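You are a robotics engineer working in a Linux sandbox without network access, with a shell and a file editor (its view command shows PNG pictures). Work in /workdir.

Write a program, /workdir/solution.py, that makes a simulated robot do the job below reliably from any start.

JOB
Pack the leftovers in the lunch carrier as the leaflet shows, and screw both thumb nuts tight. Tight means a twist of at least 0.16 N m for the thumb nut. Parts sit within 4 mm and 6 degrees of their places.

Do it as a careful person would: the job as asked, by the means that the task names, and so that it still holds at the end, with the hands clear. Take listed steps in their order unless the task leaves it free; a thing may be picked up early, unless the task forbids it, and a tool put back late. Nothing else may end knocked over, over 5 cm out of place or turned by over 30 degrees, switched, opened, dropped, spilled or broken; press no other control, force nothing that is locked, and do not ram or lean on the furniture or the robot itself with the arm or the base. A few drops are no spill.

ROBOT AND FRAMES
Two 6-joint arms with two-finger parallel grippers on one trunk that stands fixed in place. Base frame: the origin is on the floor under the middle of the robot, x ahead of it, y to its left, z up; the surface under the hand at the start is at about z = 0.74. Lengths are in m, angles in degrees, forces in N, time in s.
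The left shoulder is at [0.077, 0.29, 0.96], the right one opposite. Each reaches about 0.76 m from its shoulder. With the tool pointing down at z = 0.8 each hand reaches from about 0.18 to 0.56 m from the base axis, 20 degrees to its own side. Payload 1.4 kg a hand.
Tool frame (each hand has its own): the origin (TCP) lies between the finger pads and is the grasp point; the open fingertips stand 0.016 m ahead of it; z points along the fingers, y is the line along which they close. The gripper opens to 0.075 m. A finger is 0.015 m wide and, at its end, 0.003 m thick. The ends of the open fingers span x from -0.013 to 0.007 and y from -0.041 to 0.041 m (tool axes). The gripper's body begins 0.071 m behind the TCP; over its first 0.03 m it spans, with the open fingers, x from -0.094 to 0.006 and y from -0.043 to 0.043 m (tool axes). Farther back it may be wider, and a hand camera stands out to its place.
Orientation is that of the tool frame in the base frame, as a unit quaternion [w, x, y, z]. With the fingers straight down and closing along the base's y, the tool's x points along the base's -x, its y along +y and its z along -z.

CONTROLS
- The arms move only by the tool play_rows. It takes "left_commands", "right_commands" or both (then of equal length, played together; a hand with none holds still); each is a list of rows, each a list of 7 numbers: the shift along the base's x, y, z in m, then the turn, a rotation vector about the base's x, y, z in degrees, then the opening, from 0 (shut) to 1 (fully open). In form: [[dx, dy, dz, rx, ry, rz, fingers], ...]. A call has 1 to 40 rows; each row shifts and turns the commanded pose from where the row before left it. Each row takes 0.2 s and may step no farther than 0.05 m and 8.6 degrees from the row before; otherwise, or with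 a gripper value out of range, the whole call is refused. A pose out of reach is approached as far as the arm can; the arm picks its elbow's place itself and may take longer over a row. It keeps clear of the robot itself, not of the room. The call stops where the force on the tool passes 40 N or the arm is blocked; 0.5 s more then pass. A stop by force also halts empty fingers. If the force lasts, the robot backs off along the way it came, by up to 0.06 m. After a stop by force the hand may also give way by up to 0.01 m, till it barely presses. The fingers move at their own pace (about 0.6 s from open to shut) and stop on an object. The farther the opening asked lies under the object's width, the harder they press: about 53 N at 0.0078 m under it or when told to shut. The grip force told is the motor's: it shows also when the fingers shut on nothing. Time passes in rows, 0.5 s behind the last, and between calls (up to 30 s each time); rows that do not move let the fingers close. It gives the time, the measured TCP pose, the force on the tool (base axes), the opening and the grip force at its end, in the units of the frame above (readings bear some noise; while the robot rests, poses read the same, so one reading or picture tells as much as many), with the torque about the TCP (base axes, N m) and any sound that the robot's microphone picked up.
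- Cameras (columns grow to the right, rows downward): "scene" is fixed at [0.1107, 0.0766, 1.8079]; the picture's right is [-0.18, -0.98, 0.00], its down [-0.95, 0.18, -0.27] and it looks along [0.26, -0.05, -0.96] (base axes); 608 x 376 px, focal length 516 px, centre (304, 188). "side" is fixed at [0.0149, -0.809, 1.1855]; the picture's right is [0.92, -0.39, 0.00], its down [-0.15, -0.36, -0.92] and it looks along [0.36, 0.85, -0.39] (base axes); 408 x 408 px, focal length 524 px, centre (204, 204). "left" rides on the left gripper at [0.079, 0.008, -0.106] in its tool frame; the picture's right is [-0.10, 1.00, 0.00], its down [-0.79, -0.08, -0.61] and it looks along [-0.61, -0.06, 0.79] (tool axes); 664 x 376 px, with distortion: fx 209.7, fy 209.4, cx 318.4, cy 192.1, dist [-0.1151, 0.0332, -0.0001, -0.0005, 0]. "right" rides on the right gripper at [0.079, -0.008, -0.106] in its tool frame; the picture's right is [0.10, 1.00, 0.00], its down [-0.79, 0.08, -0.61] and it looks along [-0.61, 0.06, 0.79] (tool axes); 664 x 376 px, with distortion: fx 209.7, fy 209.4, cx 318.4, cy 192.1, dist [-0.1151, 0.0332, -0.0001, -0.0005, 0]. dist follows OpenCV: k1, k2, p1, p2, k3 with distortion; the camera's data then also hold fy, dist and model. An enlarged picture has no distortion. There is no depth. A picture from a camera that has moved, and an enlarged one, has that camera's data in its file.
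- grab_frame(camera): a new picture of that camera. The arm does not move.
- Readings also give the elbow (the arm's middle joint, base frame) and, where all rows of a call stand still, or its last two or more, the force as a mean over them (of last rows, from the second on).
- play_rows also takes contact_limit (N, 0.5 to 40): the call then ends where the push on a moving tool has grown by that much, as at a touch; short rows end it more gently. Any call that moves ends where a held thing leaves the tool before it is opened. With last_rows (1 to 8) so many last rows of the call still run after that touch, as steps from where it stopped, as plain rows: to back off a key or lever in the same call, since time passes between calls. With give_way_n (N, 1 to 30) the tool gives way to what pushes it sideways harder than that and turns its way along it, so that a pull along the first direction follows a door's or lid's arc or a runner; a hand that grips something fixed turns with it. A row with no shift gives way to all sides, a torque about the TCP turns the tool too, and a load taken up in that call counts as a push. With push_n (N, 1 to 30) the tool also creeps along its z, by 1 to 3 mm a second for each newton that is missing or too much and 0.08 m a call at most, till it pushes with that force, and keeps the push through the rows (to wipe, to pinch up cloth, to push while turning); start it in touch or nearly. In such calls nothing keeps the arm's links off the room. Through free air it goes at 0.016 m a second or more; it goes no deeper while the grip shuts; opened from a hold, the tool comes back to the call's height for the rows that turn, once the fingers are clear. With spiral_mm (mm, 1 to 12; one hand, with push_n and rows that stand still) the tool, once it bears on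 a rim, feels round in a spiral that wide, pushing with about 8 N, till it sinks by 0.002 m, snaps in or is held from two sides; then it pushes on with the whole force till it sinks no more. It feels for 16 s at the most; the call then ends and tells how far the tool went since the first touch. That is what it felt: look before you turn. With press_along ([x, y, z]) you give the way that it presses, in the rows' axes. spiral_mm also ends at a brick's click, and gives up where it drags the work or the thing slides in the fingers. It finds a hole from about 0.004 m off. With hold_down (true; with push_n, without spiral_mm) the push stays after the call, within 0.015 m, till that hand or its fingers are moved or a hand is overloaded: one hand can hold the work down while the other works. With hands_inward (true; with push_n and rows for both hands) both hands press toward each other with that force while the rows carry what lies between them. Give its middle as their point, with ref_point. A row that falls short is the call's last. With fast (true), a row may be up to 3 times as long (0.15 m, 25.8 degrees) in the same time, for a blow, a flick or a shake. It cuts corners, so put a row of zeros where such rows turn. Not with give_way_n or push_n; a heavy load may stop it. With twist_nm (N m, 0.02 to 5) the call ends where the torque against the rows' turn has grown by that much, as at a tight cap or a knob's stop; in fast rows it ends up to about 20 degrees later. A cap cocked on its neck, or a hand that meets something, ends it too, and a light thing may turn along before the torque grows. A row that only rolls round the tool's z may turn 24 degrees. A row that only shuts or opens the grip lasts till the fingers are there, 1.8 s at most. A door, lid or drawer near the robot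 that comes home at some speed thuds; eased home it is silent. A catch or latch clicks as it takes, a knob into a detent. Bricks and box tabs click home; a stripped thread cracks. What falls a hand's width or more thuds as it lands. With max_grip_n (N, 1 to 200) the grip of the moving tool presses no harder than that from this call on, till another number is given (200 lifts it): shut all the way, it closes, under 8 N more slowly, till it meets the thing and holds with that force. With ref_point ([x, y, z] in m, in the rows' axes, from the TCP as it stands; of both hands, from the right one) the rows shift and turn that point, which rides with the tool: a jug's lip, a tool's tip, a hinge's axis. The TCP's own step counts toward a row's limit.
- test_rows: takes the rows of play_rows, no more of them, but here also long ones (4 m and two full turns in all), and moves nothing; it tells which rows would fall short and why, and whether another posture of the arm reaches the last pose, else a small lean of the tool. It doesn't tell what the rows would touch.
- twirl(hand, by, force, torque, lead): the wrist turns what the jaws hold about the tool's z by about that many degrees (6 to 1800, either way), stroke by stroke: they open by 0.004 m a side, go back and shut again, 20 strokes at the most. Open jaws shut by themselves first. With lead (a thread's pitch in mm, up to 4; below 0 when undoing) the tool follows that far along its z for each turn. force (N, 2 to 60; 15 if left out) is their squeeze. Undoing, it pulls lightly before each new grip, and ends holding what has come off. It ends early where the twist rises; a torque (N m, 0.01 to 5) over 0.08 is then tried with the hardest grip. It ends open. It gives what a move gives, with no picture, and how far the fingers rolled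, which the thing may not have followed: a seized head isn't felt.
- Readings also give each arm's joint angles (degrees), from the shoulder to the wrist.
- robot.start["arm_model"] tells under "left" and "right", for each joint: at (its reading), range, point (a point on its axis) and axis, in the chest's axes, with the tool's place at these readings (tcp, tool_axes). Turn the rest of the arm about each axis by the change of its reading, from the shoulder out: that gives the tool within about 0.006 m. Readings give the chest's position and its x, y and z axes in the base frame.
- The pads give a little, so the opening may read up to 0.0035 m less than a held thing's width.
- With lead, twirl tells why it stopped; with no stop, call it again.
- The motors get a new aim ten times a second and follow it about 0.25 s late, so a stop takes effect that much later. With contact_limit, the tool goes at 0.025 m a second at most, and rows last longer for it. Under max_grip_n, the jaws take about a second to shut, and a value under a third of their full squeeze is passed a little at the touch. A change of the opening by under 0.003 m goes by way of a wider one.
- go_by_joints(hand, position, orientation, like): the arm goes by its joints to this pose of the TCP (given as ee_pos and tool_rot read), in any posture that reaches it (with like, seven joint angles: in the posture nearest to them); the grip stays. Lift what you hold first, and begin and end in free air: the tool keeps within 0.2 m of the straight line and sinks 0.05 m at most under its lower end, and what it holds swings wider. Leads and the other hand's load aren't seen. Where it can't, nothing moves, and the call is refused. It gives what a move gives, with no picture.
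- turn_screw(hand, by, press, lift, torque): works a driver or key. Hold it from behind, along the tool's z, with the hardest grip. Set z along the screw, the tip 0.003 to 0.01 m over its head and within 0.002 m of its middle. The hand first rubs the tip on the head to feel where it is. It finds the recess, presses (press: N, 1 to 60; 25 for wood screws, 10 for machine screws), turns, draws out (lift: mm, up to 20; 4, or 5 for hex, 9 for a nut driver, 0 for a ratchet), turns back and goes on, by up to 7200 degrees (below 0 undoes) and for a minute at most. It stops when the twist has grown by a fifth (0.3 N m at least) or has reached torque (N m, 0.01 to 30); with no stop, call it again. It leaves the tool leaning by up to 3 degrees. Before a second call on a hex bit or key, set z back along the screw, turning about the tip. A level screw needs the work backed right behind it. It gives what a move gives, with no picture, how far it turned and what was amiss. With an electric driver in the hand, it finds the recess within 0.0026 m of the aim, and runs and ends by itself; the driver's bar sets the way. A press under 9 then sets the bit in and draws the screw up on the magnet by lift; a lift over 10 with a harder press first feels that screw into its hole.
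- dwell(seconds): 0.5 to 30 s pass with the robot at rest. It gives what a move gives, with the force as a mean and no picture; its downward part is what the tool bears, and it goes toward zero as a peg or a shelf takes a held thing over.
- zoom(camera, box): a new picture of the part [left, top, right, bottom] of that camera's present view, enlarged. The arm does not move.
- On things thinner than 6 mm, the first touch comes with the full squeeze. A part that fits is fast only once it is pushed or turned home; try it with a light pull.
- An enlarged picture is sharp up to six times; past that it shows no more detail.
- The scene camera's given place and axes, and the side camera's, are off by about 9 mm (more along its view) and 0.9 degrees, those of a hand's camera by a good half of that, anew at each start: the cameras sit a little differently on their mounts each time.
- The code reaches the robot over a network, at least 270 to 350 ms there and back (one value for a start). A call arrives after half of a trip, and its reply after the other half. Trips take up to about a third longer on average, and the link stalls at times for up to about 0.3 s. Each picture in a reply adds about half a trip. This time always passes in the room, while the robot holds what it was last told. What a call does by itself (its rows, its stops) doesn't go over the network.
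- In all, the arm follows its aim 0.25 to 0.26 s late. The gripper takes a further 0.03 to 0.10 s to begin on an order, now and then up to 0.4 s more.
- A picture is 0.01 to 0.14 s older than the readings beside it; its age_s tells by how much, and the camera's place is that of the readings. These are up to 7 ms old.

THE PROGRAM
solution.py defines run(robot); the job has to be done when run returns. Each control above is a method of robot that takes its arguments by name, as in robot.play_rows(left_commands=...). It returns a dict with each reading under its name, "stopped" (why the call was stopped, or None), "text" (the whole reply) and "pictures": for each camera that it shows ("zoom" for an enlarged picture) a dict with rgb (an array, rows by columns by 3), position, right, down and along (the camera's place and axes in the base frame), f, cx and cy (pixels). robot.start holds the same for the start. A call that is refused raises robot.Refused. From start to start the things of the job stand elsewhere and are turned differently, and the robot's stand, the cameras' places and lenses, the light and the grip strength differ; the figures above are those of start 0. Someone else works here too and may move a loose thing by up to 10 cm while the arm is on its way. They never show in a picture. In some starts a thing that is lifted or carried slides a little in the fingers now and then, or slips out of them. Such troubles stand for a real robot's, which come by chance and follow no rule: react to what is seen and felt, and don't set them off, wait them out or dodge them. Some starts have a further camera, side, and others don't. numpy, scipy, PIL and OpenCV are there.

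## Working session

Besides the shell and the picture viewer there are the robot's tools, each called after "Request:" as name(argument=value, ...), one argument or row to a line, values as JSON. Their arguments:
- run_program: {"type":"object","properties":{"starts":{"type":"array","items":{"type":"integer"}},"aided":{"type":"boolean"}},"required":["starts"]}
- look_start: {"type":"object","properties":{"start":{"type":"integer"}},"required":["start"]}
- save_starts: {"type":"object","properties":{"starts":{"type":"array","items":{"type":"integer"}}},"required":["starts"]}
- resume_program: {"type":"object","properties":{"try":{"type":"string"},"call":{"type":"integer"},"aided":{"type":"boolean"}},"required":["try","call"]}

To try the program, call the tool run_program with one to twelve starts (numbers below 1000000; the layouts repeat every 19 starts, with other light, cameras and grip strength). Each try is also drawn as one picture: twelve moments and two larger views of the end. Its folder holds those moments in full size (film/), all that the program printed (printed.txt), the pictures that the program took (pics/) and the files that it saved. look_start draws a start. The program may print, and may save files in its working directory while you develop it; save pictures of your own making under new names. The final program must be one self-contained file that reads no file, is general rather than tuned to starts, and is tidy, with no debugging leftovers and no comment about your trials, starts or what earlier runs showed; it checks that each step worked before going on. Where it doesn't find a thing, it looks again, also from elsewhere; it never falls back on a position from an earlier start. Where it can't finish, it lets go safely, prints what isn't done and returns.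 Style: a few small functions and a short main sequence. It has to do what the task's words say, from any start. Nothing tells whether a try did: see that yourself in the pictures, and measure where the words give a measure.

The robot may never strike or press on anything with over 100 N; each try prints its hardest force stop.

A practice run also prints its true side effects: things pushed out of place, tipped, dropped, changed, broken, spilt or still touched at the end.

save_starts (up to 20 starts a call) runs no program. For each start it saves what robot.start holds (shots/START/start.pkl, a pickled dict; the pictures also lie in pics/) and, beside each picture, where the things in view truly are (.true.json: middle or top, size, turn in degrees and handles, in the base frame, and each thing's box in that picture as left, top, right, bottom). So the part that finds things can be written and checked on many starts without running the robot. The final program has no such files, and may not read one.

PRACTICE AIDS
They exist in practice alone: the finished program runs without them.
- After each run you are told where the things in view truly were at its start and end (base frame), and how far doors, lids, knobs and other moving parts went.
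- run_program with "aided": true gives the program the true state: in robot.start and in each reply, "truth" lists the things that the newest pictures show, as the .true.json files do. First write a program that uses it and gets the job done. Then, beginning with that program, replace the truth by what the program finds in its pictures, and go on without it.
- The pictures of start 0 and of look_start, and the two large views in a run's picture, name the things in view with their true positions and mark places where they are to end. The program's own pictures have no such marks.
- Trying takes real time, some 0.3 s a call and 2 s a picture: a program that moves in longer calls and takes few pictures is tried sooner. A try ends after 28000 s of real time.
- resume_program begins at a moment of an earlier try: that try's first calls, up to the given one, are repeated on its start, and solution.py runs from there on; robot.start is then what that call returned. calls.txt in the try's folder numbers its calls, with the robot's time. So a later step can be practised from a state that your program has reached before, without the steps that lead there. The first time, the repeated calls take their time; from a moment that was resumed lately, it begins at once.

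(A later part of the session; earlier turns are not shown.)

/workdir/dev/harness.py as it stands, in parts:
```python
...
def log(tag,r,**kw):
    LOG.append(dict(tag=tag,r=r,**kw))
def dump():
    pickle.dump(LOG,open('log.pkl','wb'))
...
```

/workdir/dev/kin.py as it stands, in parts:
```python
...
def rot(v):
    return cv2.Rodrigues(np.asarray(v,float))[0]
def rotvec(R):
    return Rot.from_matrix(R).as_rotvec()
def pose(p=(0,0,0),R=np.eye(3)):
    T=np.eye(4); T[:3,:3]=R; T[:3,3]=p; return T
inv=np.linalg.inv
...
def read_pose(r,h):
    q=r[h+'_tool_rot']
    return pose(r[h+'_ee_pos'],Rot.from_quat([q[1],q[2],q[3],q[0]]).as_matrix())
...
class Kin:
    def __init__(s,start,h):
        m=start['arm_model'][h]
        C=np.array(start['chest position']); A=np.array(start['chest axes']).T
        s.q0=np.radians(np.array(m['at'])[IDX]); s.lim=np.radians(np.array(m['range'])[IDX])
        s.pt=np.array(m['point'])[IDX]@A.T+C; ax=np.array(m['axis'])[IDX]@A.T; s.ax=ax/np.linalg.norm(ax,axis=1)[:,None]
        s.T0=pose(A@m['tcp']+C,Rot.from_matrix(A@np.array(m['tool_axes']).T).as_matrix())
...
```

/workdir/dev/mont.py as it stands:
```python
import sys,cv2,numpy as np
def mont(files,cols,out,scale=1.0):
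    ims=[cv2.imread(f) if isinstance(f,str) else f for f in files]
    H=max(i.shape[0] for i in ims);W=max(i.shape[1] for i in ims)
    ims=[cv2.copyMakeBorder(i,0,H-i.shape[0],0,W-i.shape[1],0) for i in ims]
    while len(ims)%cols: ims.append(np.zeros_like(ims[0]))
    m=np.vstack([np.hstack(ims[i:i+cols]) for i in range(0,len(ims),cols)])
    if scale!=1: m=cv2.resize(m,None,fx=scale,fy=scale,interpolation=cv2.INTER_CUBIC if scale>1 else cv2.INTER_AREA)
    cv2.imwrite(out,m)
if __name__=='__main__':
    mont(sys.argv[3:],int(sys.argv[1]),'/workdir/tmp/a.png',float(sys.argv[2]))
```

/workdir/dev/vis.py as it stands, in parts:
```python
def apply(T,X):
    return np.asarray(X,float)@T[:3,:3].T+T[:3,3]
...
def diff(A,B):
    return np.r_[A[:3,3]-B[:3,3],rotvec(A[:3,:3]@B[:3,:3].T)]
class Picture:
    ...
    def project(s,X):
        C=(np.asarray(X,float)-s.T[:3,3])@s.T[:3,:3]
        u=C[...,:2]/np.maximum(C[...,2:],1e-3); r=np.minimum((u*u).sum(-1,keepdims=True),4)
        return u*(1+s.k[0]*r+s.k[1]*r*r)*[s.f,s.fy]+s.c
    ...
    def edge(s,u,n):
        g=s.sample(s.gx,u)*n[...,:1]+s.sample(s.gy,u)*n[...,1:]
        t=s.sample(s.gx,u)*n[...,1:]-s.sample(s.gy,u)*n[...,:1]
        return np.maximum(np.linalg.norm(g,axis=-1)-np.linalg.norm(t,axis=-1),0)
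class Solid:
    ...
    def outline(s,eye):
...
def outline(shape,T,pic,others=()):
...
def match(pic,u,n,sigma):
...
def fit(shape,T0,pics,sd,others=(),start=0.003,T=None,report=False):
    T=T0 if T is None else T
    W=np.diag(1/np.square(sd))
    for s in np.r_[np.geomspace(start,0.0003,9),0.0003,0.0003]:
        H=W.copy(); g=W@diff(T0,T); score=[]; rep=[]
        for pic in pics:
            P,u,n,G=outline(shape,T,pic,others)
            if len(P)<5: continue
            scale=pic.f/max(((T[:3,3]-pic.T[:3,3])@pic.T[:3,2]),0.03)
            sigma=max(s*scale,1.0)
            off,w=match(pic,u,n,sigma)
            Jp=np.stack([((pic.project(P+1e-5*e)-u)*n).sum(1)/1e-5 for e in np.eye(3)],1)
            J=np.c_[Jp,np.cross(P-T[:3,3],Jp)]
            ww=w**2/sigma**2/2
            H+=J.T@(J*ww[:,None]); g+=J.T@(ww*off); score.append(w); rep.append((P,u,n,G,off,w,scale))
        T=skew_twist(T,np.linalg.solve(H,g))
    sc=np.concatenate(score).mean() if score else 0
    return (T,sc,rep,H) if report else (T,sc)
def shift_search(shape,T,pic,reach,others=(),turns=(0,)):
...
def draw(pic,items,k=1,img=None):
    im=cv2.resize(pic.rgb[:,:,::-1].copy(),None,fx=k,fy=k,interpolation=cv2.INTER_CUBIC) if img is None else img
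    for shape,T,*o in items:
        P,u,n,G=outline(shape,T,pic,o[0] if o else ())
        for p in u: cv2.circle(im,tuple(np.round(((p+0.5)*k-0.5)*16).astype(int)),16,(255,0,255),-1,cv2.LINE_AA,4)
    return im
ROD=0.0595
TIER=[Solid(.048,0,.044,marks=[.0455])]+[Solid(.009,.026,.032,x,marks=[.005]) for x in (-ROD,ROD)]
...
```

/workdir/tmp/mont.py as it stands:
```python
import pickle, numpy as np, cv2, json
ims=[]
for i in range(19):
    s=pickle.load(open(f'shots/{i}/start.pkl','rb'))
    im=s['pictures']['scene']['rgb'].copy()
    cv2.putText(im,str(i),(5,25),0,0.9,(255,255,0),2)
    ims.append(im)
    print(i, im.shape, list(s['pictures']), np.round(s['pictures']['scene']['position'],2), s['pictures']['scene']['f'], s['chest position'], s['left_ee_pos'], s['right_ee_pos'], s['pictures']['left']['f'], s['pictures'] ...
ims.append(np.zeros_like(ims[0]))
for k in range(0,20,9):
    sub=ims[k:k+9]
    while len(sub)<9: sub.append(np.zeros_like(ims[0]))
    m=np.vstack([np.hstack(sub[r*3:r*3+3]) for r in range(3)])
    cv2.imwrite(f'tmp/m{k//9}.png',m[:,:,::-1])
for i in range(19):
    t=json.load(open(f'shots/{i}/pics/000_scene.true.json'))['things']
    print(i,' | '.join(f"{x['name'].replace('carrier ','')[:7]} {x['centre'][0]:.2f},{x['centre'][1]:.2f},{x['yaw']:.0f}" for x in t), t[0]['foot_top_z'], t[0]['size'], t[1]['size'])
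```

Request:
run_program(
  starts=[0,4,8],
  aided=true,
)

```text
start 0: the program ran to its end; ended at 322 s after 215 calls; force stops 0; side effects: none; picture: runs/004_start0/film.png
truly, at the start (base frame, m): carrier frame middle [0.464, -0.01, 0.821], turned -90.0 degrees; fried rice tier middle [0.415, 0.344, 0.762], turned -118.0 degrees; chicken tier middle [0.481, 0.159, 0.762], turned -85.0 degrees; broccoli tier middle [0.354, 0.155, 0.762], turned -96.0 degrees; inner lid middle [0.329, -0.133, 0.747], turned -153.0 degrees; inner lid middle [0.435, -0.341, 0.747], turned -47.0 degrees; carrier cover middle [0.468, -0.17, 0.762], turned -93.0 degrees; thumb nut middle [0.315, 0.007, 0.748], turned -41.0 degrees; thumb nut middle [0.372, 0.045, 0.748], turned -174.0 degrees; carrier leaflet middle [0.613, -0.014, 0.888], turned -89.0 degrees
truly, at the end (base frame, m): carrier frame middle [0.464, -0.01, 0.821], turned -90.0 degrees; fried rice tier middle [0.415, 0.344, 0.762], turned -118.0 degrees; chicken tier middle [0.481, 0.159, 0.762], turned -85.0 degrees; broccoli tier middle [0.354, 0.155, 0.762], turned -96.0 degrees; inner lid middle [0.329, -0.133, 0.747], turned -153.0 degrees; inner lid middle [0.435, -0.341, 0.747], turned -47.0 degrees; carrier cover middle [0.464, -0.211, 0.762], turned -95.0 degrees; thumb nut middle [0.315, 0.007, 0.748], turned -41.0 degrees; thumb nut middle [0.372, 0.045, 0.748], turned -174.0 degrees; short log middle [0.404, -0.63, 0.754], turned -3.0 degrees; window log middle [0.334, -0.76, 0.754], turned -92.0 degrees; door log middle [0.394, -0.76, 0.754], turned -87.0 degrees
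deg [-0.1 -0.8 -0.4] F [-4.9, -1.9, -1.8] w 0.075  []
via right t 267.7 err mm [-0.9 -0.3  3.5] deg [-0.1 -0.8 -0.4] F [-5.4, -2.1, -3.1] w 0.075  []
via right t 270.4 err mm [ 4.4  1.5 -2.7] deg [-0.3  0.6  0.2] F [5.4, 5.7, 1.8] w 0.075  []
pose right t 272.3 err mm [2.2 4.5 3.6] deg [ 0.8 -0.2  0.5] F [0.5, -0.9, 2.6] w 0.075  []
via right t 274.4 err mm [-0.4  0.3 -7.1] deg [-0.3  0.6  0.5] F [0.3, -0.4, -3.4] w 0.075  []
via right t 276.6 err mm [ 0.5  2.2 -0.6] deg [ 0.5  0.  -0.4] F [-5.8, -1.8, -2.8] w 0.075  []
pose right t 278.1 err mm [ 0.6  2.3 -0.6] deg [ 0.5  0.  -0.4] F [-4.1, -1.1, -2.1] w 0.075  []
via right t 279.8 err mm [ 0.7  2.3 -0.5] deg [ 0.5  0.  -0.4] F [-3.0, -0.1, -2.4] w 0.075  []
via right t 282.7 err mm [-0.4  0.6  3.5] deg [ 1.  -0.6  0.2] F [1.9, 0.1, 0.3] w 0.075  []
pose right t 284.2 err mm [-0.6  0.5  3.3] deg [ 0.9 -0.4  0.4] F [-2.7, -2.2, -1.2] w 0.075  []
via right t 285.9 err mm [-0.6  0.5  3.3] deg [ 0.9 -0.4  0.4] F [-3.7, -2.3, -1.9] w 0.075  []
via right t 288.0 err mm [ 1.8 -0.8 -1.5] deg [-0.4  0.5 -0.8] F [5.0, 4.6, 3.4] w 0.075  []
pose right t 289.7 err mm [2.9 1.6 6. ] deg [ 0.6 -0.5 -0.7] F [-0.2, -0.7, 2.0] w 0.075  []
via right t 291.4 err mm [1.5 0.2 0. ] deg [ 0.3 -0.2 -0.7] F [-4.1, -4.0, -2.1] w 0.075  []
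via right t 293.3 err mm [-1.   1.1 -0.3] deg [-0.5  1.4 -0.5] F [3.2, 0.2, 0.4] w 0.075  []
pose right t 295.2 err mm [0.9 4.4 3.5] deg [-0.  -0.5 -0.1] F [0.6, -1.5, 2.6] w 0.075  []
via right t 297.9 err mm [-4.2  1.5 -3.7] deg [-0.1  1.  -0.2] F [0.3, 2.5, -5.4] w 0.075  []
via right t 300.1 err mm [1.1 2.5 1. ] deg [-0.1 -0.4 -0.4] F [-8.4, 2.0, -2.1] w 0.075  []
pose right t 302.0 err mm [5.3 0.6 7.3] deg [-0.  -0.3 -0.5] F [0.3, 0.1, 2.0] w 0.075  []
via right t 304.6 err mm [-1.3 -0.4 -8.3] deg [-0.   1.5 -0.4] F [-0.6, 0.9, -3.9] w 0.075  []
via right t 307.3 err mm [1.4 1.6 0.1] deg [-0.3  0.8  0.1] F [6.0, 2.7, 1.5] w 0.075  []
pose right t 309.2 err mm [2.3 5.2 6.1] deg [ 0.7 -0.3  0.2] F [0.0, 0.1, 1.6] w 0.075  []
via right t 311.8 err mm [-2.5 -0.3 -5.6] deg [-0.3  0.8  0.2] F [0.1, -0.2, -4.2] w 0.075  []
via right t 313.6 err mm [-1.6  3.8  1.9] deg [ 0.5 -0.5  1. ] F [-7.3, -4.3, -4.2] w 0.075  []
pose right t 315.1 err mm [-1.4  3.7  2.2] deg [ 0.5 -0.5  1. ] F [-4.3, -2.5, -1.1] w 0.075  []
via right t 318.0 err mm [-1.7  1.9 -8.4] deg [-0.3  0.8  0.7] F [-3.9, -3.9, -3.5] w 0.075  []
go right t 321.5 err mm [-1.   0.4 -0.7] deg [-0.1  0.1 -0.1] F [-5.4, 3.8, -4.7] w 0.075  []

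start 4: the program ran to its end; ended at 320 s after 215 calls; force stops 0; side effects: none; picture: runs/004_start4/film.png
truly, at the start (base frame, m): carrier frame middle [0.464, -0.01, 0.821], turned -90.0 degrees; fried rice tier middle [0.412, 0.354, 0.762], turned 163.0 degrees; chicken tier middle [0.48, 0.165, 0.762], turned -86.0 degrees; broccoli tier middle [0.355, 0.191, 0.762], turned -98.0 degrees; inner lid middle [0.34, -0.152, 0.747], turned -98.0 degrees; inner lid middle [0.407, -0.342, 0.747], turned -76.0 degrees; carrier cover middle [0.475, -0.182, 0.762], turned -86.0 degrees; thumb nut middle [0.379, -0.027, 0.748], turned 7.0 degrees; thumb nut middle [0.313, 0.032, 0.748], turned -45.0 degrees; carrier leaflet middle [0.616, -0.021, 0.888], turned -90.0 degrees
truly, at the end (base frame, m): carrier frame middle [0.464, -0.01, 0.821], turned -90.0 degrees; fried rice tier middle [0.412, 0.354, 0.762], turned 163.0 degrees; chicken tier middle [0.48, 0.165, 0.762], turned -86.0 degrees; broccoli tier middle [0.355, 0.191, 0.762], turned -98.0 degrees; inner lid middle [0.34, -0.152, 0.747], turned -98.0 degrees; inner lid middle [0.407, -0.342, 0.747], turned -76.0 degrees; carrier cover middle [0.475, -0.182, 0.762], turned -86.0 degrees; thumb nut middle [0.379, -0.027, 0.748], turned 7.0 degrees; thumb nut middle [0.313, 0.032, 0.748], turned -45.0 degrees; short log middle [0.404, -0.63, 0.754], turned -3.0 degrees; window log middle [0.334, -0.76, 0.754], turned -92.0 degrees; door log middle [0.394, -0.76, 0.754], turned -87.0 degrees
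-0.3] F [-6.1, -1.9, -2.6] w 0.0749  []
via right t 267.3 err mm [1.5 0.5 0.6] deg [-0.  -0.7 -0.4] F [-5.4, -1.6, -1.7] w 0.0749  []
via right t 269.8 err mm [ 0.5  1.1 -1.3] deg [-0.4  0.5  0.3] F [4.9, 5.2, 2.1] w 0.0749  []
pose right t 271.7 err mm [1.  2.3 5.5] deg [ 0.6 -0.2  0.2] F [0.1, 0.3, 1.5] w 0.0749  []
via right t 273.8 err mm [-0.2  0.5 -7.3] deg [-0.2  0.5  0.4] F [-3.2, -3.4, -5.3] w 0.0749  []
via right t 276.2 err mm [-1.   3.5 -2.1] deg [ 0.6 -0.3 -0.2] F [-7.0, -1.9, -3.3] w 0.0749  []
pose right t 277.7 err mm [-0.7  3.8 -2.1] deg [ 0.7 -0.2 -0.2] F [-3.1, 0.4, -2.0] w 0.0749  []
via right t 279.4 err mm [-0.6  3.8 -2. ] deg [ 0.7 -0.4 -0.2] F [-3.3, -0.3, -2.6] w 0.0749  []
via right t 282.4 err mm [1.2 1.7 1.2] deg [ 0.8 -0.2  0.1] F [-9.6, -6.5, -5.3] w 0.0749  []
pose right t 283.8 err mm [1.7 1.9 1.4] deg [ 0.8 -0.2  0.2] F [-5.2, -4.0, -2.5] w 0.0749  []
via right t 285.6 err mm [1.7 2.  1.4] deg [ 0.8 -0.3  0.2] F [-4.9, -4.4, -2.5] w 0.0749  []
via right t 287.7 err mm [ 0.4  1.8 -1.6] deg [-0.1  0.8 -0.9] F [5.5, 4.2, 2.1] w 0.0749  []
pose right t 289.4 err mm [0.2 2.1 5.4] deg [ 0.8 -0.1 -0.9] F [0.4, 0.5, 2.3] w 0.0749  []
via right t 291.0 err mm [-0.4  1.4 -0.2] deg [ 0.5  0.  -0.8] F [-1.9, -1.1, -1.1] w 0.0749  []
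via right t 292.8 err mm [4.7 1.5 1.5] deg [-0.2 -0.5 -0.3] F [3.8, 0.7, 2.2] w 0.0749  []
pose right t 294.7 err mm [3.2 0.9 3.9] deg [-0.1 -0.2 -0.3] F [-0.3, 1.0, 1.7] w 0.0749  []
via right t 297.2 err mm [-0.2  1.1 -5.9] deg [-0.1  0.6 -0.2] F [0.5, -0.1, -5.5] w 0.0749  []
via right t 299.3 err mm [-0.1  2.9  1.4] deg [ 0.2 -0.1 -0.4] F [-8.6, 2.8, -1.7] w 0.0749  []
pose right t 301.1 err mm [3.4 2.7 8.3] deg [ 0.1 -0.4 -0.3] F [0.3, 0.7, 0.9] w 0.0749  []
via right t 303.8 err mm [-1.4  3.  -7.4] deg [ 0.3  1.2 -0.3] F [-0.7, 0.4, -3.1] w 0.0749  []
via right t 306.1 err mm [ 2.5  2.9 -2.7] deg [0.1 1.  0.2] F [5.0, 1.0, 1.0] w 0.0749  []
pose right t 308.0 err mm [3.3 2.4 5.7] deg [ 0.7 -0.2 -0.1] F [0.9, 0.9, 1.5] w 0.0749  []
via right t 310.6 err mm [-0.2  0.3 -6.2] deg [0.  0.9 0.1] F [0.4, 0.9, -4.2] w 0.0749  []
via right t 312.5 err mm [ 0.6 -0.2  1. ] deg [ 0.9 -0.6  0.2] F [-3.5, -3.6, -2.3] w 0.0749  []
pose right t 314.0 err mm [ 0.6 -0.   1.1] deg [ 0.9 -0.6  0.2] F [-3.2, -2.7, -0.8] w 0.0749  []
via right t 316.7 err mm [-1.4  1.1 -7.5] deg [-0.3  0.5  0.2] F [-0.5, -1.2, -3.1] w 0.0749  []
go right t 320.2 err mm [-0.2  1.9 -1.2] deg [-0.2 -0.2 -0.1] F [-5.1, 3.0, -4.7] w 0.0749  []

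start 8: the program ran to its end; ended at 312 s after 215 calls; force stops 0; side effects: none; picture: runs/004_start8/film.png
truly, at the start (base frame, m): carrier frame middle [0.464, -0.01, 0.821], turned -90.0 degrees; fried rice tier middle [0.491, 0.37, 0.762], turned -25.0 degrees; chicken tier middle [0.485, 0.164, 0.762], turned -91.0 degrees; broccoli tier middle [0.349, 0.171, 0.762], turned -99.0 degrees; inner lid middle [0.345, -0.161, 0.747], turned -80.0 degrees; inner lid middle [0.497, -0.375, 0.747], turned 76.0 degrees; carrier cover middle [0.474, -0.18, 0.762], turned -90.0 degrees; thumb nut middle [0.321, 0.053, 0.748], turned -35.0 degrees; thumb nut middle [0.358, -0.044, 0.748], turned -30.0 degrees; carrier leaflet middle [0.611, 0.061, 0.888], turned -90.0 degrees
truly, at the end (base frame, m): carrier frame middle [0.464, -0.01, 0.821], turned -90.0 degrees; fried rice tier middle [0.491, 0.37, 0.762], turned -25.0 degrees; chicken tier middle [0.485, 0.164, 0.762], turned -91.0 degrees; broccoli tier middle [0.349, 0.171, 0.762], turned -99.0 degrees; inner lid middle [0.345, -0.161, 0.747], turned -80.0 degrees; inner lid middle [0.497, -0.375, 0.747], turned 76.0 degrees; carrier cover middle [0.474, -0.18, 0.762], turned -90.0 degrees; thumb nut middle [0.321, 0.053, 0.748], turned -35.0 degrees; thumb nut middle [0.358, -0.044, 0.748], turned -30.0 degrees; short log middle [0.404, -0.63, 0.754], turned -3.0 degrees; window log middle [0.334, -0.76, 0.754], turned -92.0 degrees; door log middle [0.394, -0.76, 0.754], turned -87.0 degrees
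.7 -0.6] F [-5.2, -1.5, -2.9] w 0.075  []
via right t 260.2 err mm [-1.1  0.9  1.7] deg [-0.  -0.7 -0.6] F [-5.4, -1.7, -1.5] w 0.075  []
via right t 262.7 err mm [-0.8  2.3 -0.8] deg [-0.5  0.5  0.4] F [2.8, 2.8, -0.2] w 0.075  []
pose right t 264.5 err mm [0.5 5.1 5.5] deg [ 0.4 -0.2  0.3] F [-0.3, 0.1, 1.6] w 0.075  []
via right t 266.6 err mm [-1.7  1.5 -7.1] deg [-0.3  0.4  0.3] F [0.9, -0.5, -3.5] w 0.075  []
via right t 268.9 err mm [-2.2  1.8 -0.4] deg [ 0.8 -0.2 -0.4] F [-1.3, 0.8, -0.8] w 0.075  []
pose right t 270.3 err mm [-1.9  1.8 -0.4] deg [ 0.8 -0.2 -0.4] F [-2.7, -0.6, -1.2] w 0.075  []
via right t 271.9 err mm [-1.8  1.8 -0.3] deg [ 0.8 -0.2 -0.4] F [-3.0, 0.4, -1.4] w 0.075  []
via right t 274.8 err mm [-1.7  1.5  1.9] deg [ 0.9 -0.4  0.1] F [-7.2, -5.9, -4.0] w 0.075  []
pose right t 276.2 err mm [-1.4  1.6  2. ] deg [ 0.9 -0.4  0.1] F [-4.8, -4.4, -2.8] w 0.075  []
via right t 277.7 err mm [-1.4  1.7  2. ] deg [ 0.9 -0.4  0.1] F [-5.3, -3.8, -2.9] w 0.075  []
via right t 279.7 err mm [-0.6  1.8 -1.5] deg [-0.4  0.7 -0.9] F [4.8, 4.2, 3.3] w 0.075  []
pose right t 281.5 err mm [-0.7  1.8  5.1] deg [ 0.4 -0.2 -0.8] F [0.1, 0.3, 1.7] w 0.075  []
via right t 283.0 err mm [-1.1  1.3 -0.7] deg [ 0.4 -0.1 -0.8] F [-3.5, -2.7, -2.1] w 0.075  []
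via right t 284.9 err mm [2.2 1.7 3.5] deg [-0.1 -0.8 -0.5] F [-0.2, 2.2, 1.3] w 0.075  []
pose right t 286.8 err mm [0.6 1.7 3. ] deg [-0.2 -0.2 -0.5] F [-0.1, 1.8, 1.8] w 0.075  []
via right t 289.3 err mm [-3.1  1.5 -5.6] deg [-0.1  0.9 -0.4] F [0.9, 0.5, -5.4] w 0.075  []
via right t 291.2 err mm [0.4 4.9 1.7] deg [ 0.5 -0.3 -0.2] F [-9.8, 3.0, -2.3] w 0.075  []
pose right t 293.0 err mm [2.2 3.8 7.1] deg [ 0.4 -0.5 -0.3] F [1.1, 0.0, 2.0] w 0.075  []
via right t 295.5 err mm [-3.3  4.6 -7.5] deg [ 0.5  1.2 -0.2] F [-0.9, -0.2, -3.9] w 0.075  []
via right t 298.3 err mm [-5.5 -2.1 -0.3] deg [-0.1  0.6  0.2] F [-1.6, -3.6, 0.3] w 0.075  []
pose right t 300.1 err mm [-0.2  3.8  5.5] deg [ 0.7 -0.3  0.1] F [0.4, 0.6, 3.0] w 0.075  []
via right t 302.7 err mm [-1.8  0.9 -7.3] deg [-0.3  0.7  0.2] F [0.6, 1.0, -2.5] w 0.075  []
via right t 304.6 err mm [-2.9  3.2  1.1] deg [ 0.7 -0.6  0.8] F [-6.6, -4.2, -1.6] w 0.075  []
pose right t 306.0 err mm [-2.9  3.2  1.3] deg [ 0.7 -0.6  0.8] F [-3.9, -3.3, -1.2] w 0.075  []
via right t 308.7 err mm [-4.1  2.5 -8.8] deg [-0.2  0.8  0.7] F [-5.0, -3.3, -3.2] w 0.075  []
go right t 312.2 err mm [-1.7  2.4 -1.6] deg [-0.2 -0.2 -0.3] F [-3.3, 4.7, -5.1] w 0.075  []
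```

```bash
cd /workdir/runs/004_start4; ls *_z*; python3 /workdir/dev/mont.py 3 1 left_z0.png left_z1.png left_z2_top.png left_z2_bot.png right_z0.png right_z1.png right_z2.png right_z3_top.png right_z3_bot.png
```

```text
left_z0.png
left_z1.png
left_z2_bot.png
left_z2_top.png
right_z0.png
right_z1.png
right_z2.png
right_z3_bot.png
right_z3_top.png
```

View /workdir/tmp/a.png

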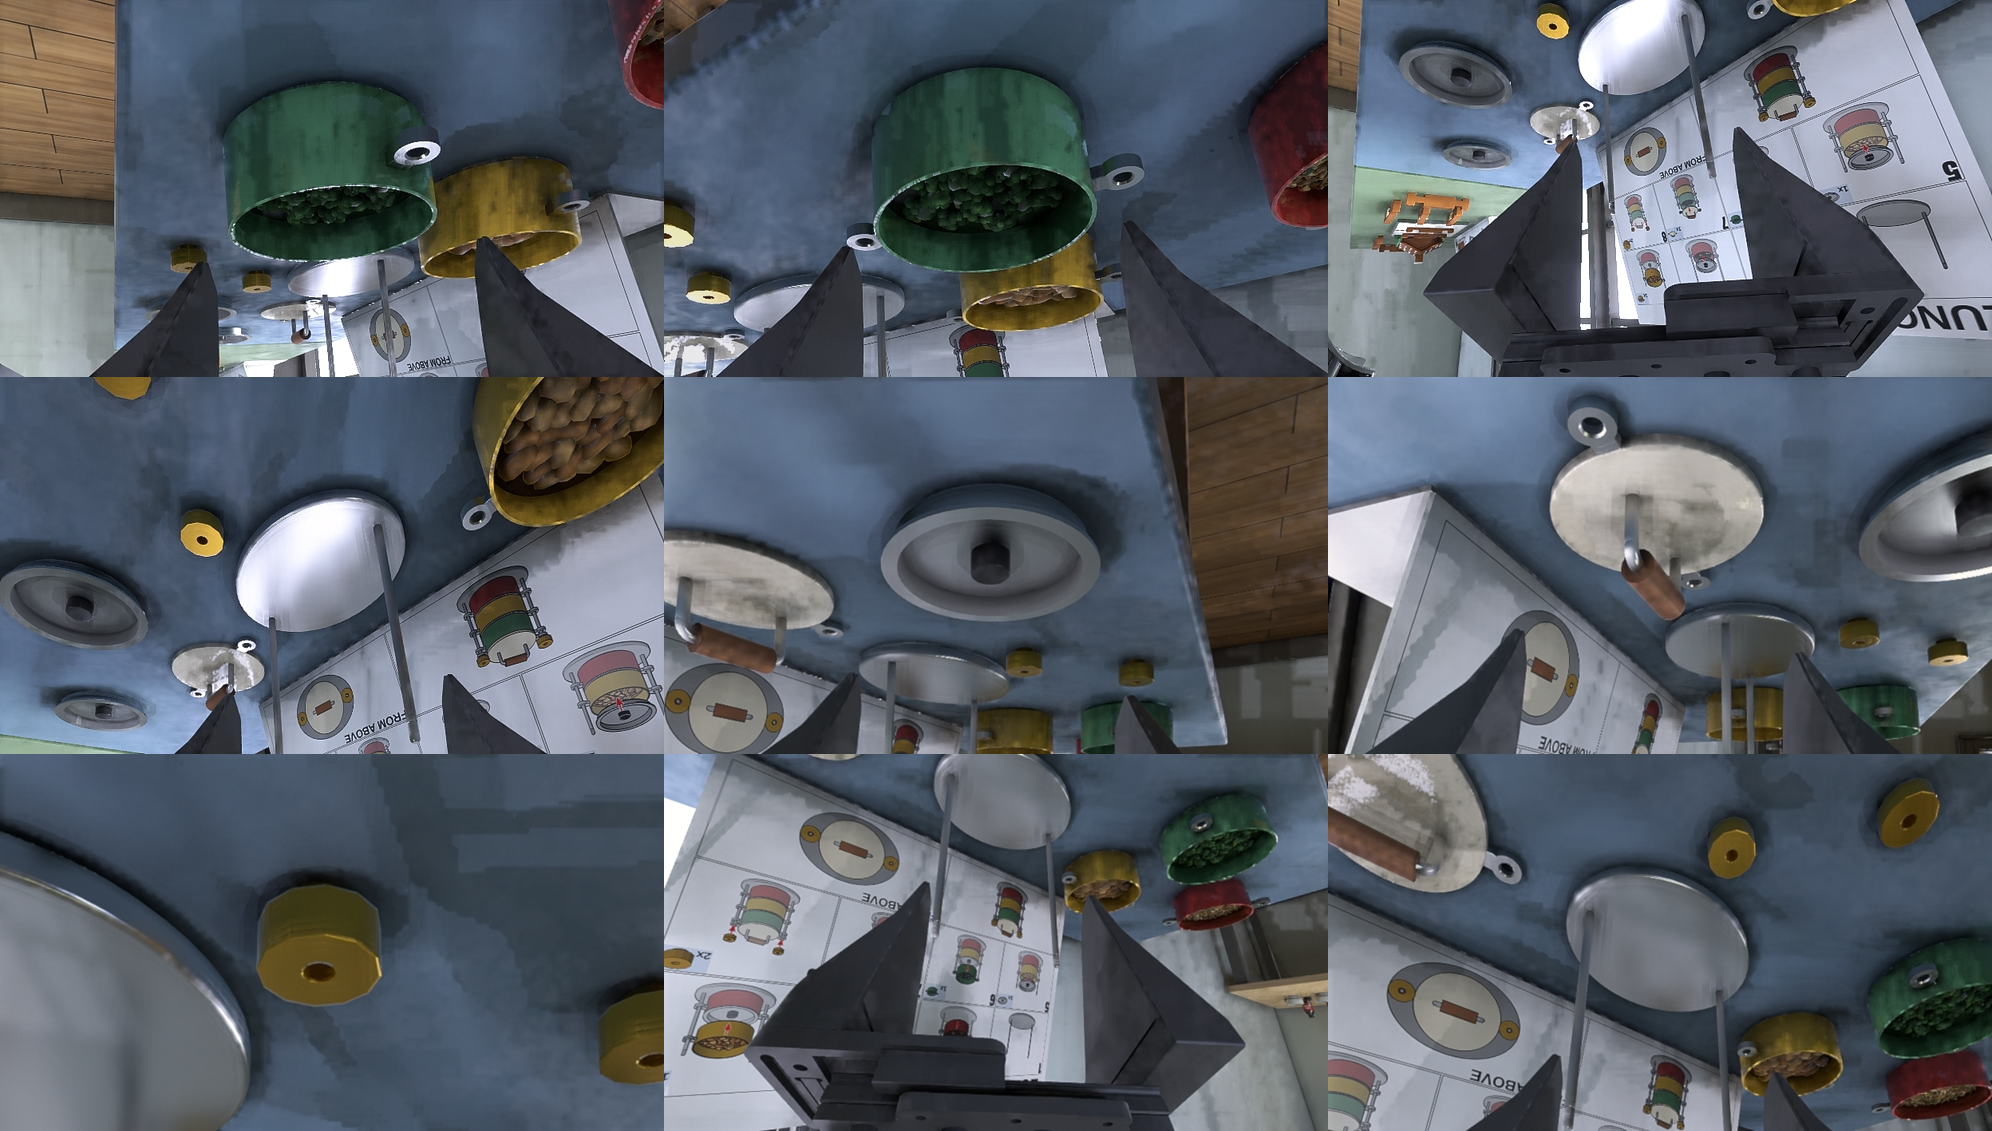

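```bash
cd /workdir/dev; cat > t3.py <<'E'
from kin import *
exec(open('vis.py').read())
from mont import mont
import pickle
def load(d): return {e['tag']:e for e in pickle.load(open(f'../runs/{d}/log.pkl','rb'))}
Ls=[load(d) for d in ['003_start0','004_start0','004_start4','004_start8']]
def pic(e): return Picture(list(e['r']['pictures'].values())[0])
def at(t): return pose([*t['centre'][:2],.74],rot([0,0,np.radians(t['yaw'])]))
def tr(e,n): return [t for t in e['r']['truth'] if n in t['name']][0]
M=dict(
 brocc=(lambda d:[Solid(.048,d[0],.044,marks=[d[1]])]+[Solid(d[2],d[3],d[4],x,marks=[d[5]]) for x in (-d[6],d[6])],[0,.0455,.009,.028,.034,.0045,.0595],['sc_green','sd_green','L_above_z','left_z0','left_z1']),
 inner=(lambda d:[Solid(.048,d[0],.014,marks=[d[1]]),Solid(d[2],0,d[0],top=False),Solid(d[3],0.012,d[4],foot=False)],[.012,.041,.0445,.0085,.014],['sc_lid','sd_lid','right_z0']),
 cover=(lambda d:[Solid(.048,0,d[0])]+[Solid(.009,d[1],d[2],x,marks=[d[3]]) for x in (-d[4],d[4])]+[Solid(d[5],-d[6],d[6],T=pose([0,0,d[7]],rot([0,np.pi/2,0])))],[.004,0,.006,.0045,.0595,.007,.02,.037],['sc_cover','right_z1']),
 thumb=(lambda d:[Solid(.0128,d[0],.016,marks=[d[1]])],[.004,.0033],['sc_nut','sd_nut','right_z2']),
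 frame=(lambda d:[Solid(.073,0,d[0],b=.056)]+[Solid(d[1],d[0],d[2],x,foot=False) for x in (-d[3],d[3])],[.008,.003,.163,.0595],['sc_frame','sd_frame','sd_base','left_z2_top','left_z2_bot','right_z3_top','right_z3_bot']))
ims=[]
for name,(mk,d,tags) in M.items():
    d=np.array(d); obs=[]
    for L in Ls:
        for t in tags:
            if t not in L: continue
            p=pic(L[t]); T=at(tr(L[t] if name=='cover' else L['start'],name)); hand=t[:2] not in('sc','sd')
            sd=[.01]*3+[.05 if hand else .01]*3
            T1=shift_search(mk(d),T,p,0.02); T2,sc=fit(mk(d),T1,[p],sd,start=.004)
            if sc>.45: obs.append([p,T1,T2,sd,t])
            else: print('drop',t,sc)
    for it in range(8):
        Hs=np.eye(len(d))/.002**2; gs=np.zeros(len(d))
        for o in obs:
            p,T1,T2,sd,t=o; sh=mk(d)
            T2,sc=fit(sh,T1,[p],sd,start=.0007,T=T2); o[2]=T2
            eye=apply(inv(T2),p.T[:3,3]); allP=lambda d: np.vstack([s.outline(eye)[0] for s in mk(d)])
            P0=apply(T2,allP(d)); P,u,n,G=outline(sh,T2,p)
            idx=[np.argmin(np.abs(P0-x).sum(1)) for x in P]
            scale=p.f/((T2[:3,3]-p.T[:3,3])@p.T[:3,2]); sigma=max(1,scale*(.001 if it<4 else .0005))
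            off,w=match(p,u,n,sigma)
            Jp=np.stack([((p.project(P+1e-5*e)-u)*n).sum(1)/1e-5 for e in np.eye(3)],1)
            J=np.c_[Jp,np.cross(P-T2[:3,3],Jp)]
            Jd=[]
            for e in np.eye(len(d)):
                Q=allP(d+1e-9*e); Jd.append(((apply(T2,Q)-P0)[idx]*Jp).sum(1)/1e-9 if len(Q)==len(P0) else 0*off)
            Jd=np.array(Jd).T; ww=w**2/sigma**2
            A=J.T@(J*ww[:,None])+np.diag(1/np.square(sd)); B=J.T@(Jd*ww[:,None])
            Hs+=Jd.T@(Jd*ww[:,None])-B.T@np.linalg.solve(A,B); gs+=Jd.T@(ww*off)-B.T@np.linalg.solve(A,J.T@(ww*off))
        d=d+np.linalg.solve(Hs,gs)
    print(name,len(obs),np.round(d*1000,2))
    for o in obs[-2:]: ims.append(draw(o[0],[(mk(d),o[2])]))
mont(ims,3,'../tmp/a.png',0.9)
E
python3 t3.py
```

```text
drop left_z1 0.3678771230194933
brocc 8 [ 0.75 45.85  8.73 29.13 35.19  4.61 59.89]
drop right_z0 0.41782615933760286
inner 4 [12.   41.06 43.78  8.53 13.18]
drop right_z1 0.4039680389985943
drop right_z1 0.4468337084299798
cover 2 [ 4.53  0.98  4.99  4.44 60.    7.38 19.93 36.1 ]
drop right_z2 0.24589548478977266
thumb 4 [4.94 3.14]
drop right_z3_top 0.3753712220332177
drop right_z3_bot 0.3224091939495726
drop left_z2_bot 0.43299937058237076
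frame 12 [  6.99   2.85 160.93  60.14]
```

View /workdir/tmp/a.png

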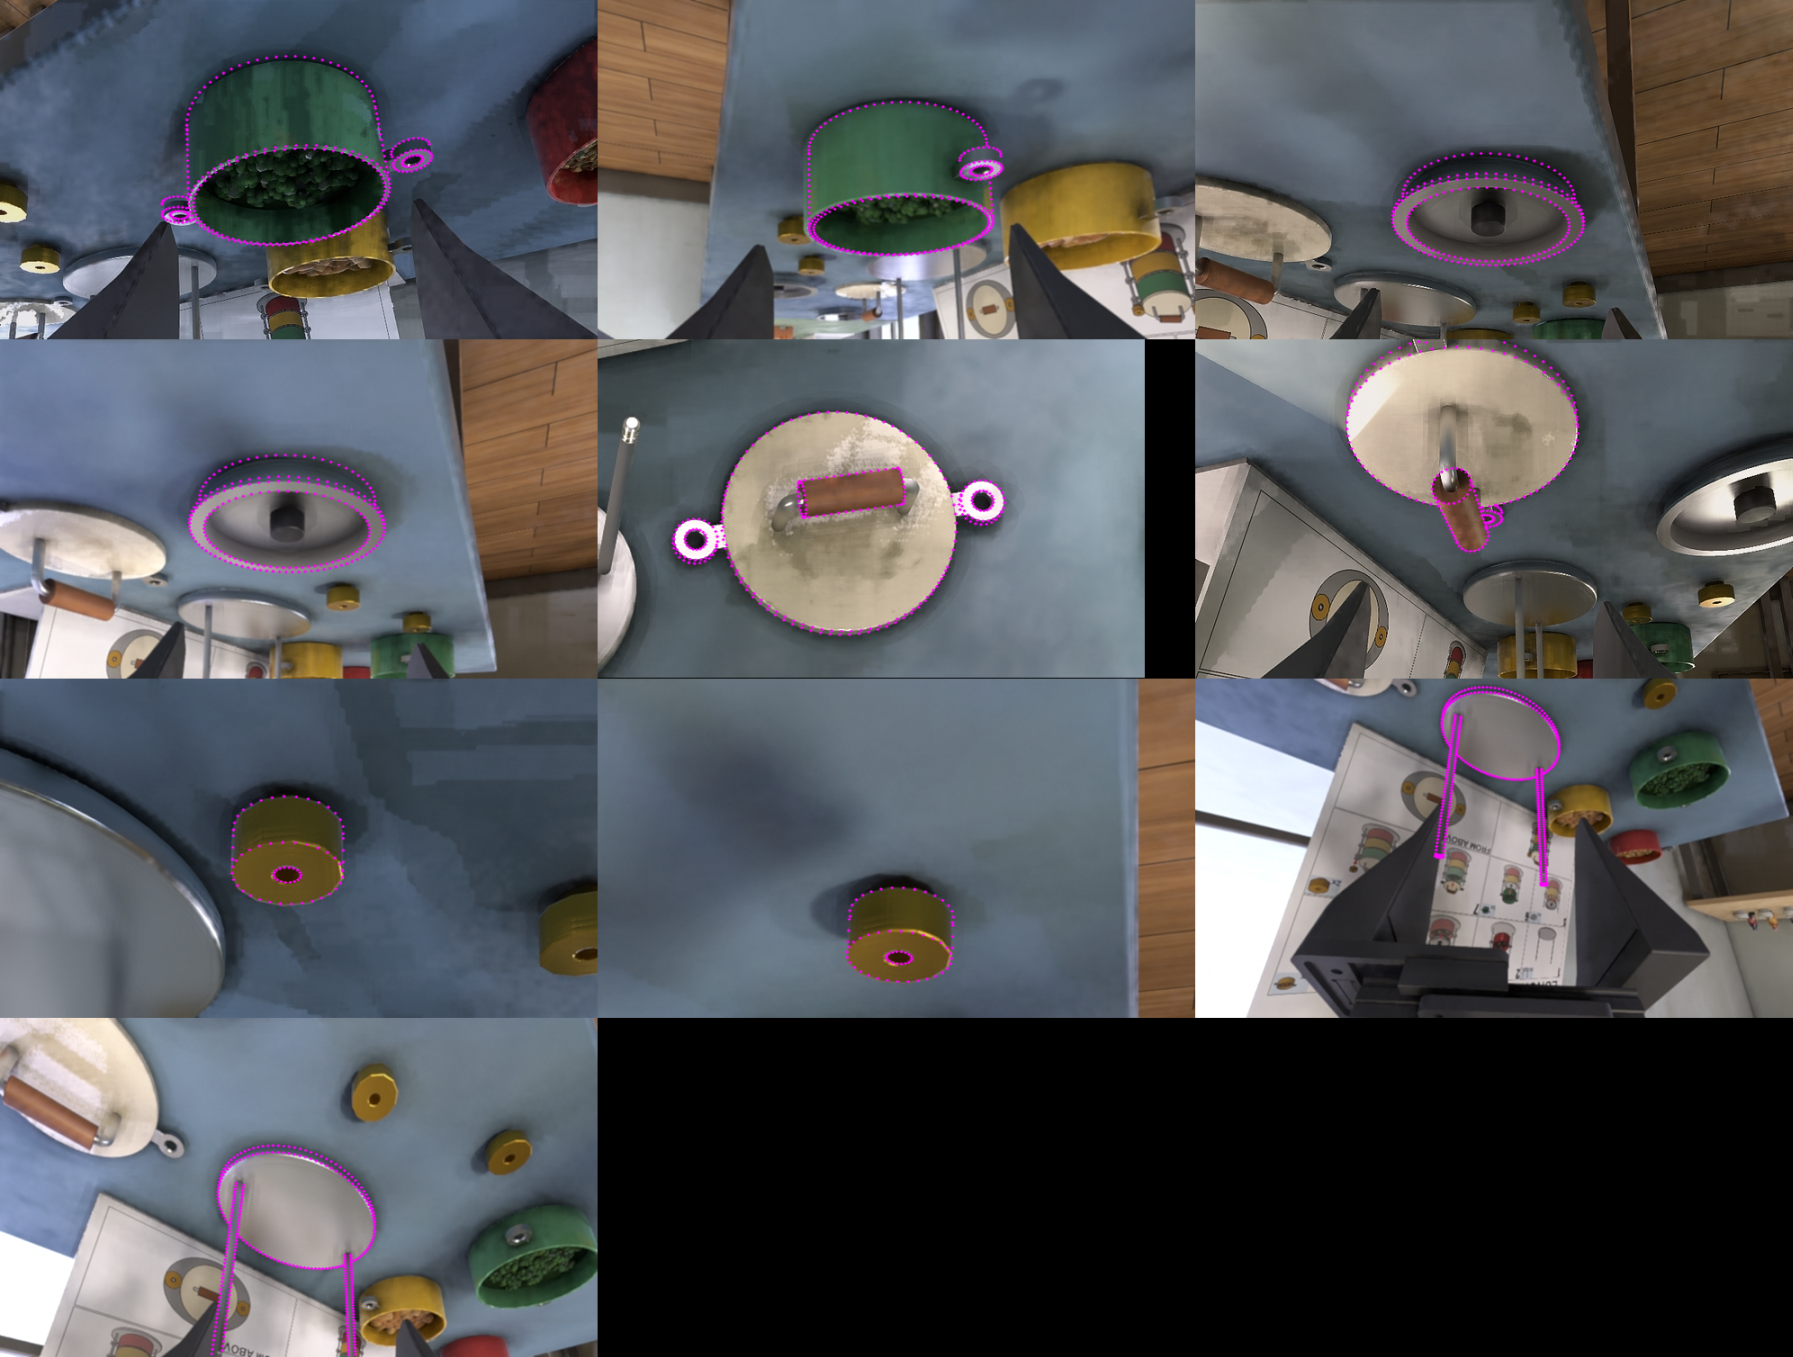

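```bash
cd /workdir/dev; python3 - <<'E'
s=open('vis.py').read()
s=s[:s.index('ROD=0.0595')]+'''ROD=0.06
TIER=[Solid(.048,0.0007,.044,marks=[.0458])]+[Solid(.0087,.029,.035,x,marks=[.0046]) for x in (-ROD,ROD)]
LID=[Solid(.048,.012,.014,marks=[.041]),Solid(.044,0,.012,top=False),Solid(.0085,.012,.0135,foot=False)]
FRAME=[Solid(.073,0,.0072,b=.056)]+[Solid(.0029,.008,.162,x,foot=False) for x in (-ROD,ROD)]
NUT=[Solid(.0128,.005,.016,marks=[.0032])]
COVER=[Solid(.048,0,.0045)]+[Solid(.0087,0,.0055,x,marks=[.0045]) for x in (-ROD,ROD)]+[Solid(.0074,-.02,.02,T=pose([0,0,.0363],rot([0,np.pi/2,0])))]
'''
open('vis.py','w').write(s)
E
cat > t4.py <<'E'
from kin import *
exec(open('vis.py').read())
from mont import mont
import pickle,copy,itertools
def at(t): return pose([*t['centre'][:2],.74],rot([0,0,np.radians(t['yaw'])]))
def world(things,Tc):
    W=[]
    for t in things:
        sh=TIER if 'tier' in t['name'] else LID if 'lid' in t['name'] else NUT if 'nut' in t['name'] else FRAME if 'frame' in t['name'] else None
        for s in sh or []:
            s=copy.copy(s); s.T=inv(Tc)@at(t)@s.T; W.append(s)
    return W
out={}
for d in ['004_start0','004_start4','004_start8']:
    L=pickle.load(open(f'../runs/{d}/log.pkl','rb')); things=L[0]['r']['truth']; res=[]; ims=[]
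    for i,e in enumerate(L):
        if e.get('cam') in ('left','right') and '_z' not in e['tag']:
            h=e['cam']; p=Picture(e['r']['pictures'][h]); Tc=pose(p.T[:3,3]); W=world(things,Tc)
            P,u,n,G=outline(W,Tc,p)
            if len(P)<200: continue
            c=[]
            for a in itertools.product(np.radians(np.arange(-6,6.1,1)),repeat=3):
                uu=p.project(apply(Tc@pose(R=rot(a))@inv(Tc),P[::3])); ee=p.edge(uu[None],n[None,::3]); c.append(((ee/(ee+.04)).mean(),a))
            c.sort(reverse=True); best=None
            for _,a in c[:3]:
                T,sc,rep,H=fit_w=fit(W,Tc,[p],[.02]*3+[.1]*3,start=.0012,T=Tc@pose(R=rot(a)),report=True)
                if best is None or sc>best[1]: best=(T,sc,H)
            T,sc,H=best
            true=Tc@inv(T)@p.T
            prev=[x for x in L[:i] if x.get('h')==h][-1]
            res.append(dict(h=h,sc=sc,true=true,read=p.T,tool=read_pose(prev['r'],h),q=prev['r'][h+'_joint angles'],cmd=prev['cmd'],n=len(P),H=H))
            if d[-1]=='4': print(e['tag'],'%.2f'%sc,len(P),np.round(diff(true,p.T)[:3]*1000,1),np.round(np.degrees(diff(true,p.T)[3:]),1),'tool',np.round(np.degrees(rotvec(res[-1]['tool'][:3,:3].T@true[:3,:3]@p.T[:3,:3].T@res[-1]['tool'][:3,:3])),1))
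    out[d]=(L[0]['r']['arm_model'],L[0]['r']['chest position'],L[0]['r']['chest axes'],res)
pickle.dump(out,open('../tmp/camposes.pkl','wb'))
E
sed -i 's/scale=pic.f\/max(((T\[:3,3\]-pic.T\[:3,3\])@pic.T\[:3,2\]),0.03)/scale=pic.f\/max(np.median((P-pic.T[:3,3])@pic.T[:3,2]),0.03)/' vis.py; sed -i 's/start=.0012/start=.003/' t4.py; time python3 t4.py
```

```text
left00 0.61 1024 [8.6 1.9 1.3] [ 1.6  0.9 -1.5] tool [-1.6  0.3  1.7]
left01 0.34 1866 [ 7.5 -5.4  8. ] [ 1.7  0.4 -1.6] tool [-0.9  1.5  1.5]
left02 0.59 1402 [ 7.6 -8.7  3.1] [ 2.  -0.9 -1.4] tool [-1.1  1.3  2. ]
left03 0.36 1711 [ 5.9  3.9 -5.3] [-2.1 -0.1 -2.1] tool [ 0.6 -2.3  1.7]
left04 0.48 1317 [  3.3 -10.2   7.2] [ 1.6 -0.5 -1.4] tool [0.4 1.5 1.6]
left05 0.59 1436 [12.7 -5.8  3.9] [ 2.4 -0.2 -1.4] tool [-1.5  1.3  2. ]
left06 0.49 1714 [11.   0.   1.8] [ 1.4  0.7 -1.9] tool [-1.3  0.5  2. ]
left07 0.60 1885 [11.2  3.3  0.8] [ 3.3 -0.5 -1. ] tool [-2.2 -1.   2.4]
left08 0.57 1708 [10.4 -1.2  2.5] [ 3.3 -0.7 -1. ] tool [-2.5 -0.1  2.5]
left09 0.56 1619 [10.9  3.1  1.3] [ 2.   0.9 -1.9] tool [-2.1 -0.   2. ]
left10 0.48 1688 [ 5.  -5.  -0.3] [-0.7 -0.5 -1.7] tool [ 0.5 -0.6  1.7]
left11 0.50 1887 [8.8 0.7 1.2] [ 2.1 -0.5 -1.2] tool [-1.6 -0.1  1.9]
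left12 0.48 1576 [ 8.5 -8.3  3.6] [ 1.2 -0.2 -1.8] tool [-0.2  1.1  1.8]
left13 0.42 1868 [ 9.2 -7.7  9.2] [ 1.3  0.4 -2. ] tool [0.1 1.5 1.9]
left14 0.49 1432 [ 4.5 -8.4  1.8] [ 1.9 -1.4 -1.4] tool [-1.9  1.1  1.7]
left15 0.63 1241 [11.3 -1.5  3.9] [ 1.9  1.  -1.7] tool [-1.2  0.9  2.3]
left16 0.56 1701 [10.4 -0.7  2.7] [ 1.8  0.5 -1.4] tool [-1.3  0.7  1.8]
left17 0.41 1637 [8.8 0.8 2.4] [ 2.8 -0.1 -1.2] tool [-2.5 -0.6  1.6]
left18 0.39 1719 [ 4.6 -4.4  7.9] [ 1.7 -0.3 -1.9] tool [-0.5  1.1  2.2]
left19 0.48 1856 [ 6.9 -4.8 12.6] [ 1.   0.4 -1.6] tool [0.4 1.2 1.6]
left20 0.60 1126 [10.7 -2.7  3.7] [ 2.6 -0.1 -0.8] tool [-1.7  1.   1.9]
left21 0.27 1827 [ 2.7 -1.6  3.3] [ 0.9 -0.9 -1.6] tool [-0.9  0.1  1.8]
left_v0 0.34 1580 [ 2.1 -4.9  1.7] [-0.6 -0.4  0.3] tool [-0.3 -0.7 -0.1]
left_v1 0.49 1827 [ 6.5 -1.8  5.8] [ 2.5 -0.4 -0.2] tool [-1.9  0.5  1.6]
left_v2 0.61 1123 [ 9.7 -3.7  5.3] [ 2.7 -0.6 -0.4] tool [-1.8  1.3  1.7]
right00 0.52 1517 [ 1.8  2.9 -0.1] [ 0.7  2.2 -2.8] tool [-0.8  0.5  3.5]
right01 0.37 1585 [-8.1 -1.6  4.2] [ 1.7  2.  -3.4] tool [-0.7 -0.6  4.2]
right02 0.56 1700 [10.   2.  -0.6] [ 2.3 -0.1 -2.9] tool [-1.4 -0.3  3.5]
right03 0.40 1773 [ 4.   3.7 -3.8] [-0.3  0.6 -3.7] tool [0.1 0.1 3.7]
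right04 0.34 1786 [ 2.4  2.6 -0. ] [ 0.7  0.1 -4. ] tool [-0.3  0.5  4. ]
right05 0.34 1608 [ 5.8  2.9 -2.5] [ 0.3  1.1 -3.3] tool [-0.   0.2  3.5]
right06 0.65 295 [9.3 0.8 1.6] [ 2.5 -0.2 -2.1] tool [-1.   0.5  3.1]
right07 0.33 1806 [7.  2.3 5.3] [ 0.   1.5 -3.6] tool [-0.3  1.6  3.5]
right08 0.54 1799 [ 9.2  2.1 -0.9] [ 0.8  1.  -3.2] tool [-0.1  1.2  3.3]
right09 0.28 1713 [0.6 4.4 3.7] [ 0.4  0.6 -3.6] tool [-1.   0.6  3.5]
right10 0.45 1396 [ 8.3 -3.3 -3.2] [ 0.8 -0.8 -3.7] tool [-0.5  0.   3.9]
right11 0.41 1423 [ 8.6 -0.9  0.2] [ 0.5 -0.4 -3.9] tool [0.2 0.3 3.9]
right12 0.41 1585 [-6.6  4.8 -0.6] [ 0.9  1.1 -3.1] tool [-0.3 -0.5  3.4]
right13 0.57 1230 [ 9.7 -0.1  3.5] [ 2.1  0.9 -2.6] tool [-0.6  0.6  3.4]
right14 0.27 1619 [-5.6  1.4 -0.6] [ 0.   0.2 -3.4] tool [-0.3 -0.6  3.4]
right15 0.46 1056 [ 4.1 -0.   3.1] [ 0.7 -0.3 -3.9] tool [-0.8  0.1  3.9]
right16 0.38 1806 [6.  8.8 9.2] [-0.2  2.  -3.7] tool [-0.3  1.6  3.9]
right17 0.49 1589 [-5.1  2.  -5.5] [ 0.6  2.1 -3.7] tool [-1.2 -1.   4. ]
right18 0.49 1156 [-4.3  1.7 -0.4] [-0.2  2.9 -2.1] tool [-1.2  0.5  3.3]
right19 0.46 1649 [-4.8  6.8 -2.2] [ 0.5  0.6 -3.4] tool [-0.3 -0.6  3.4]
right20 0.57 1843 [11.6 -1.6 -2.7] [ 0.3  0.9 -3.7] tool [-0.   0.7  3.8]
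right21 0.39 1698 [ 4.9  3.8 -1.2] [ 0.6  1.2 -3.4] tool [-0.3  0.5  3.6]
right_v0 0.35 1584 [-1.1  3.5  0.2] [ 2.4  2.5 -2. ] tool [-1.  -0.8  3.8]
right_v1 0.33 1534 [-3.1  3.1 -2.9] [ 2.4  2.4 -2.5] tool [-0.7 -1.5  3.9]
right_v2 0.44 1379 [-3.   3.9  2.9] [ 0.9  3.3 -2.4] tool [-1.   0.3  4. ]
right_v3 0.53 1409 [ 4.8  2.1 -1.3] [ 1.8  1.8 -2.6] tool [-0.8  0.4  3.5]
real	2m9.809s
user	2m8.306s
sys	0m0.178s
```

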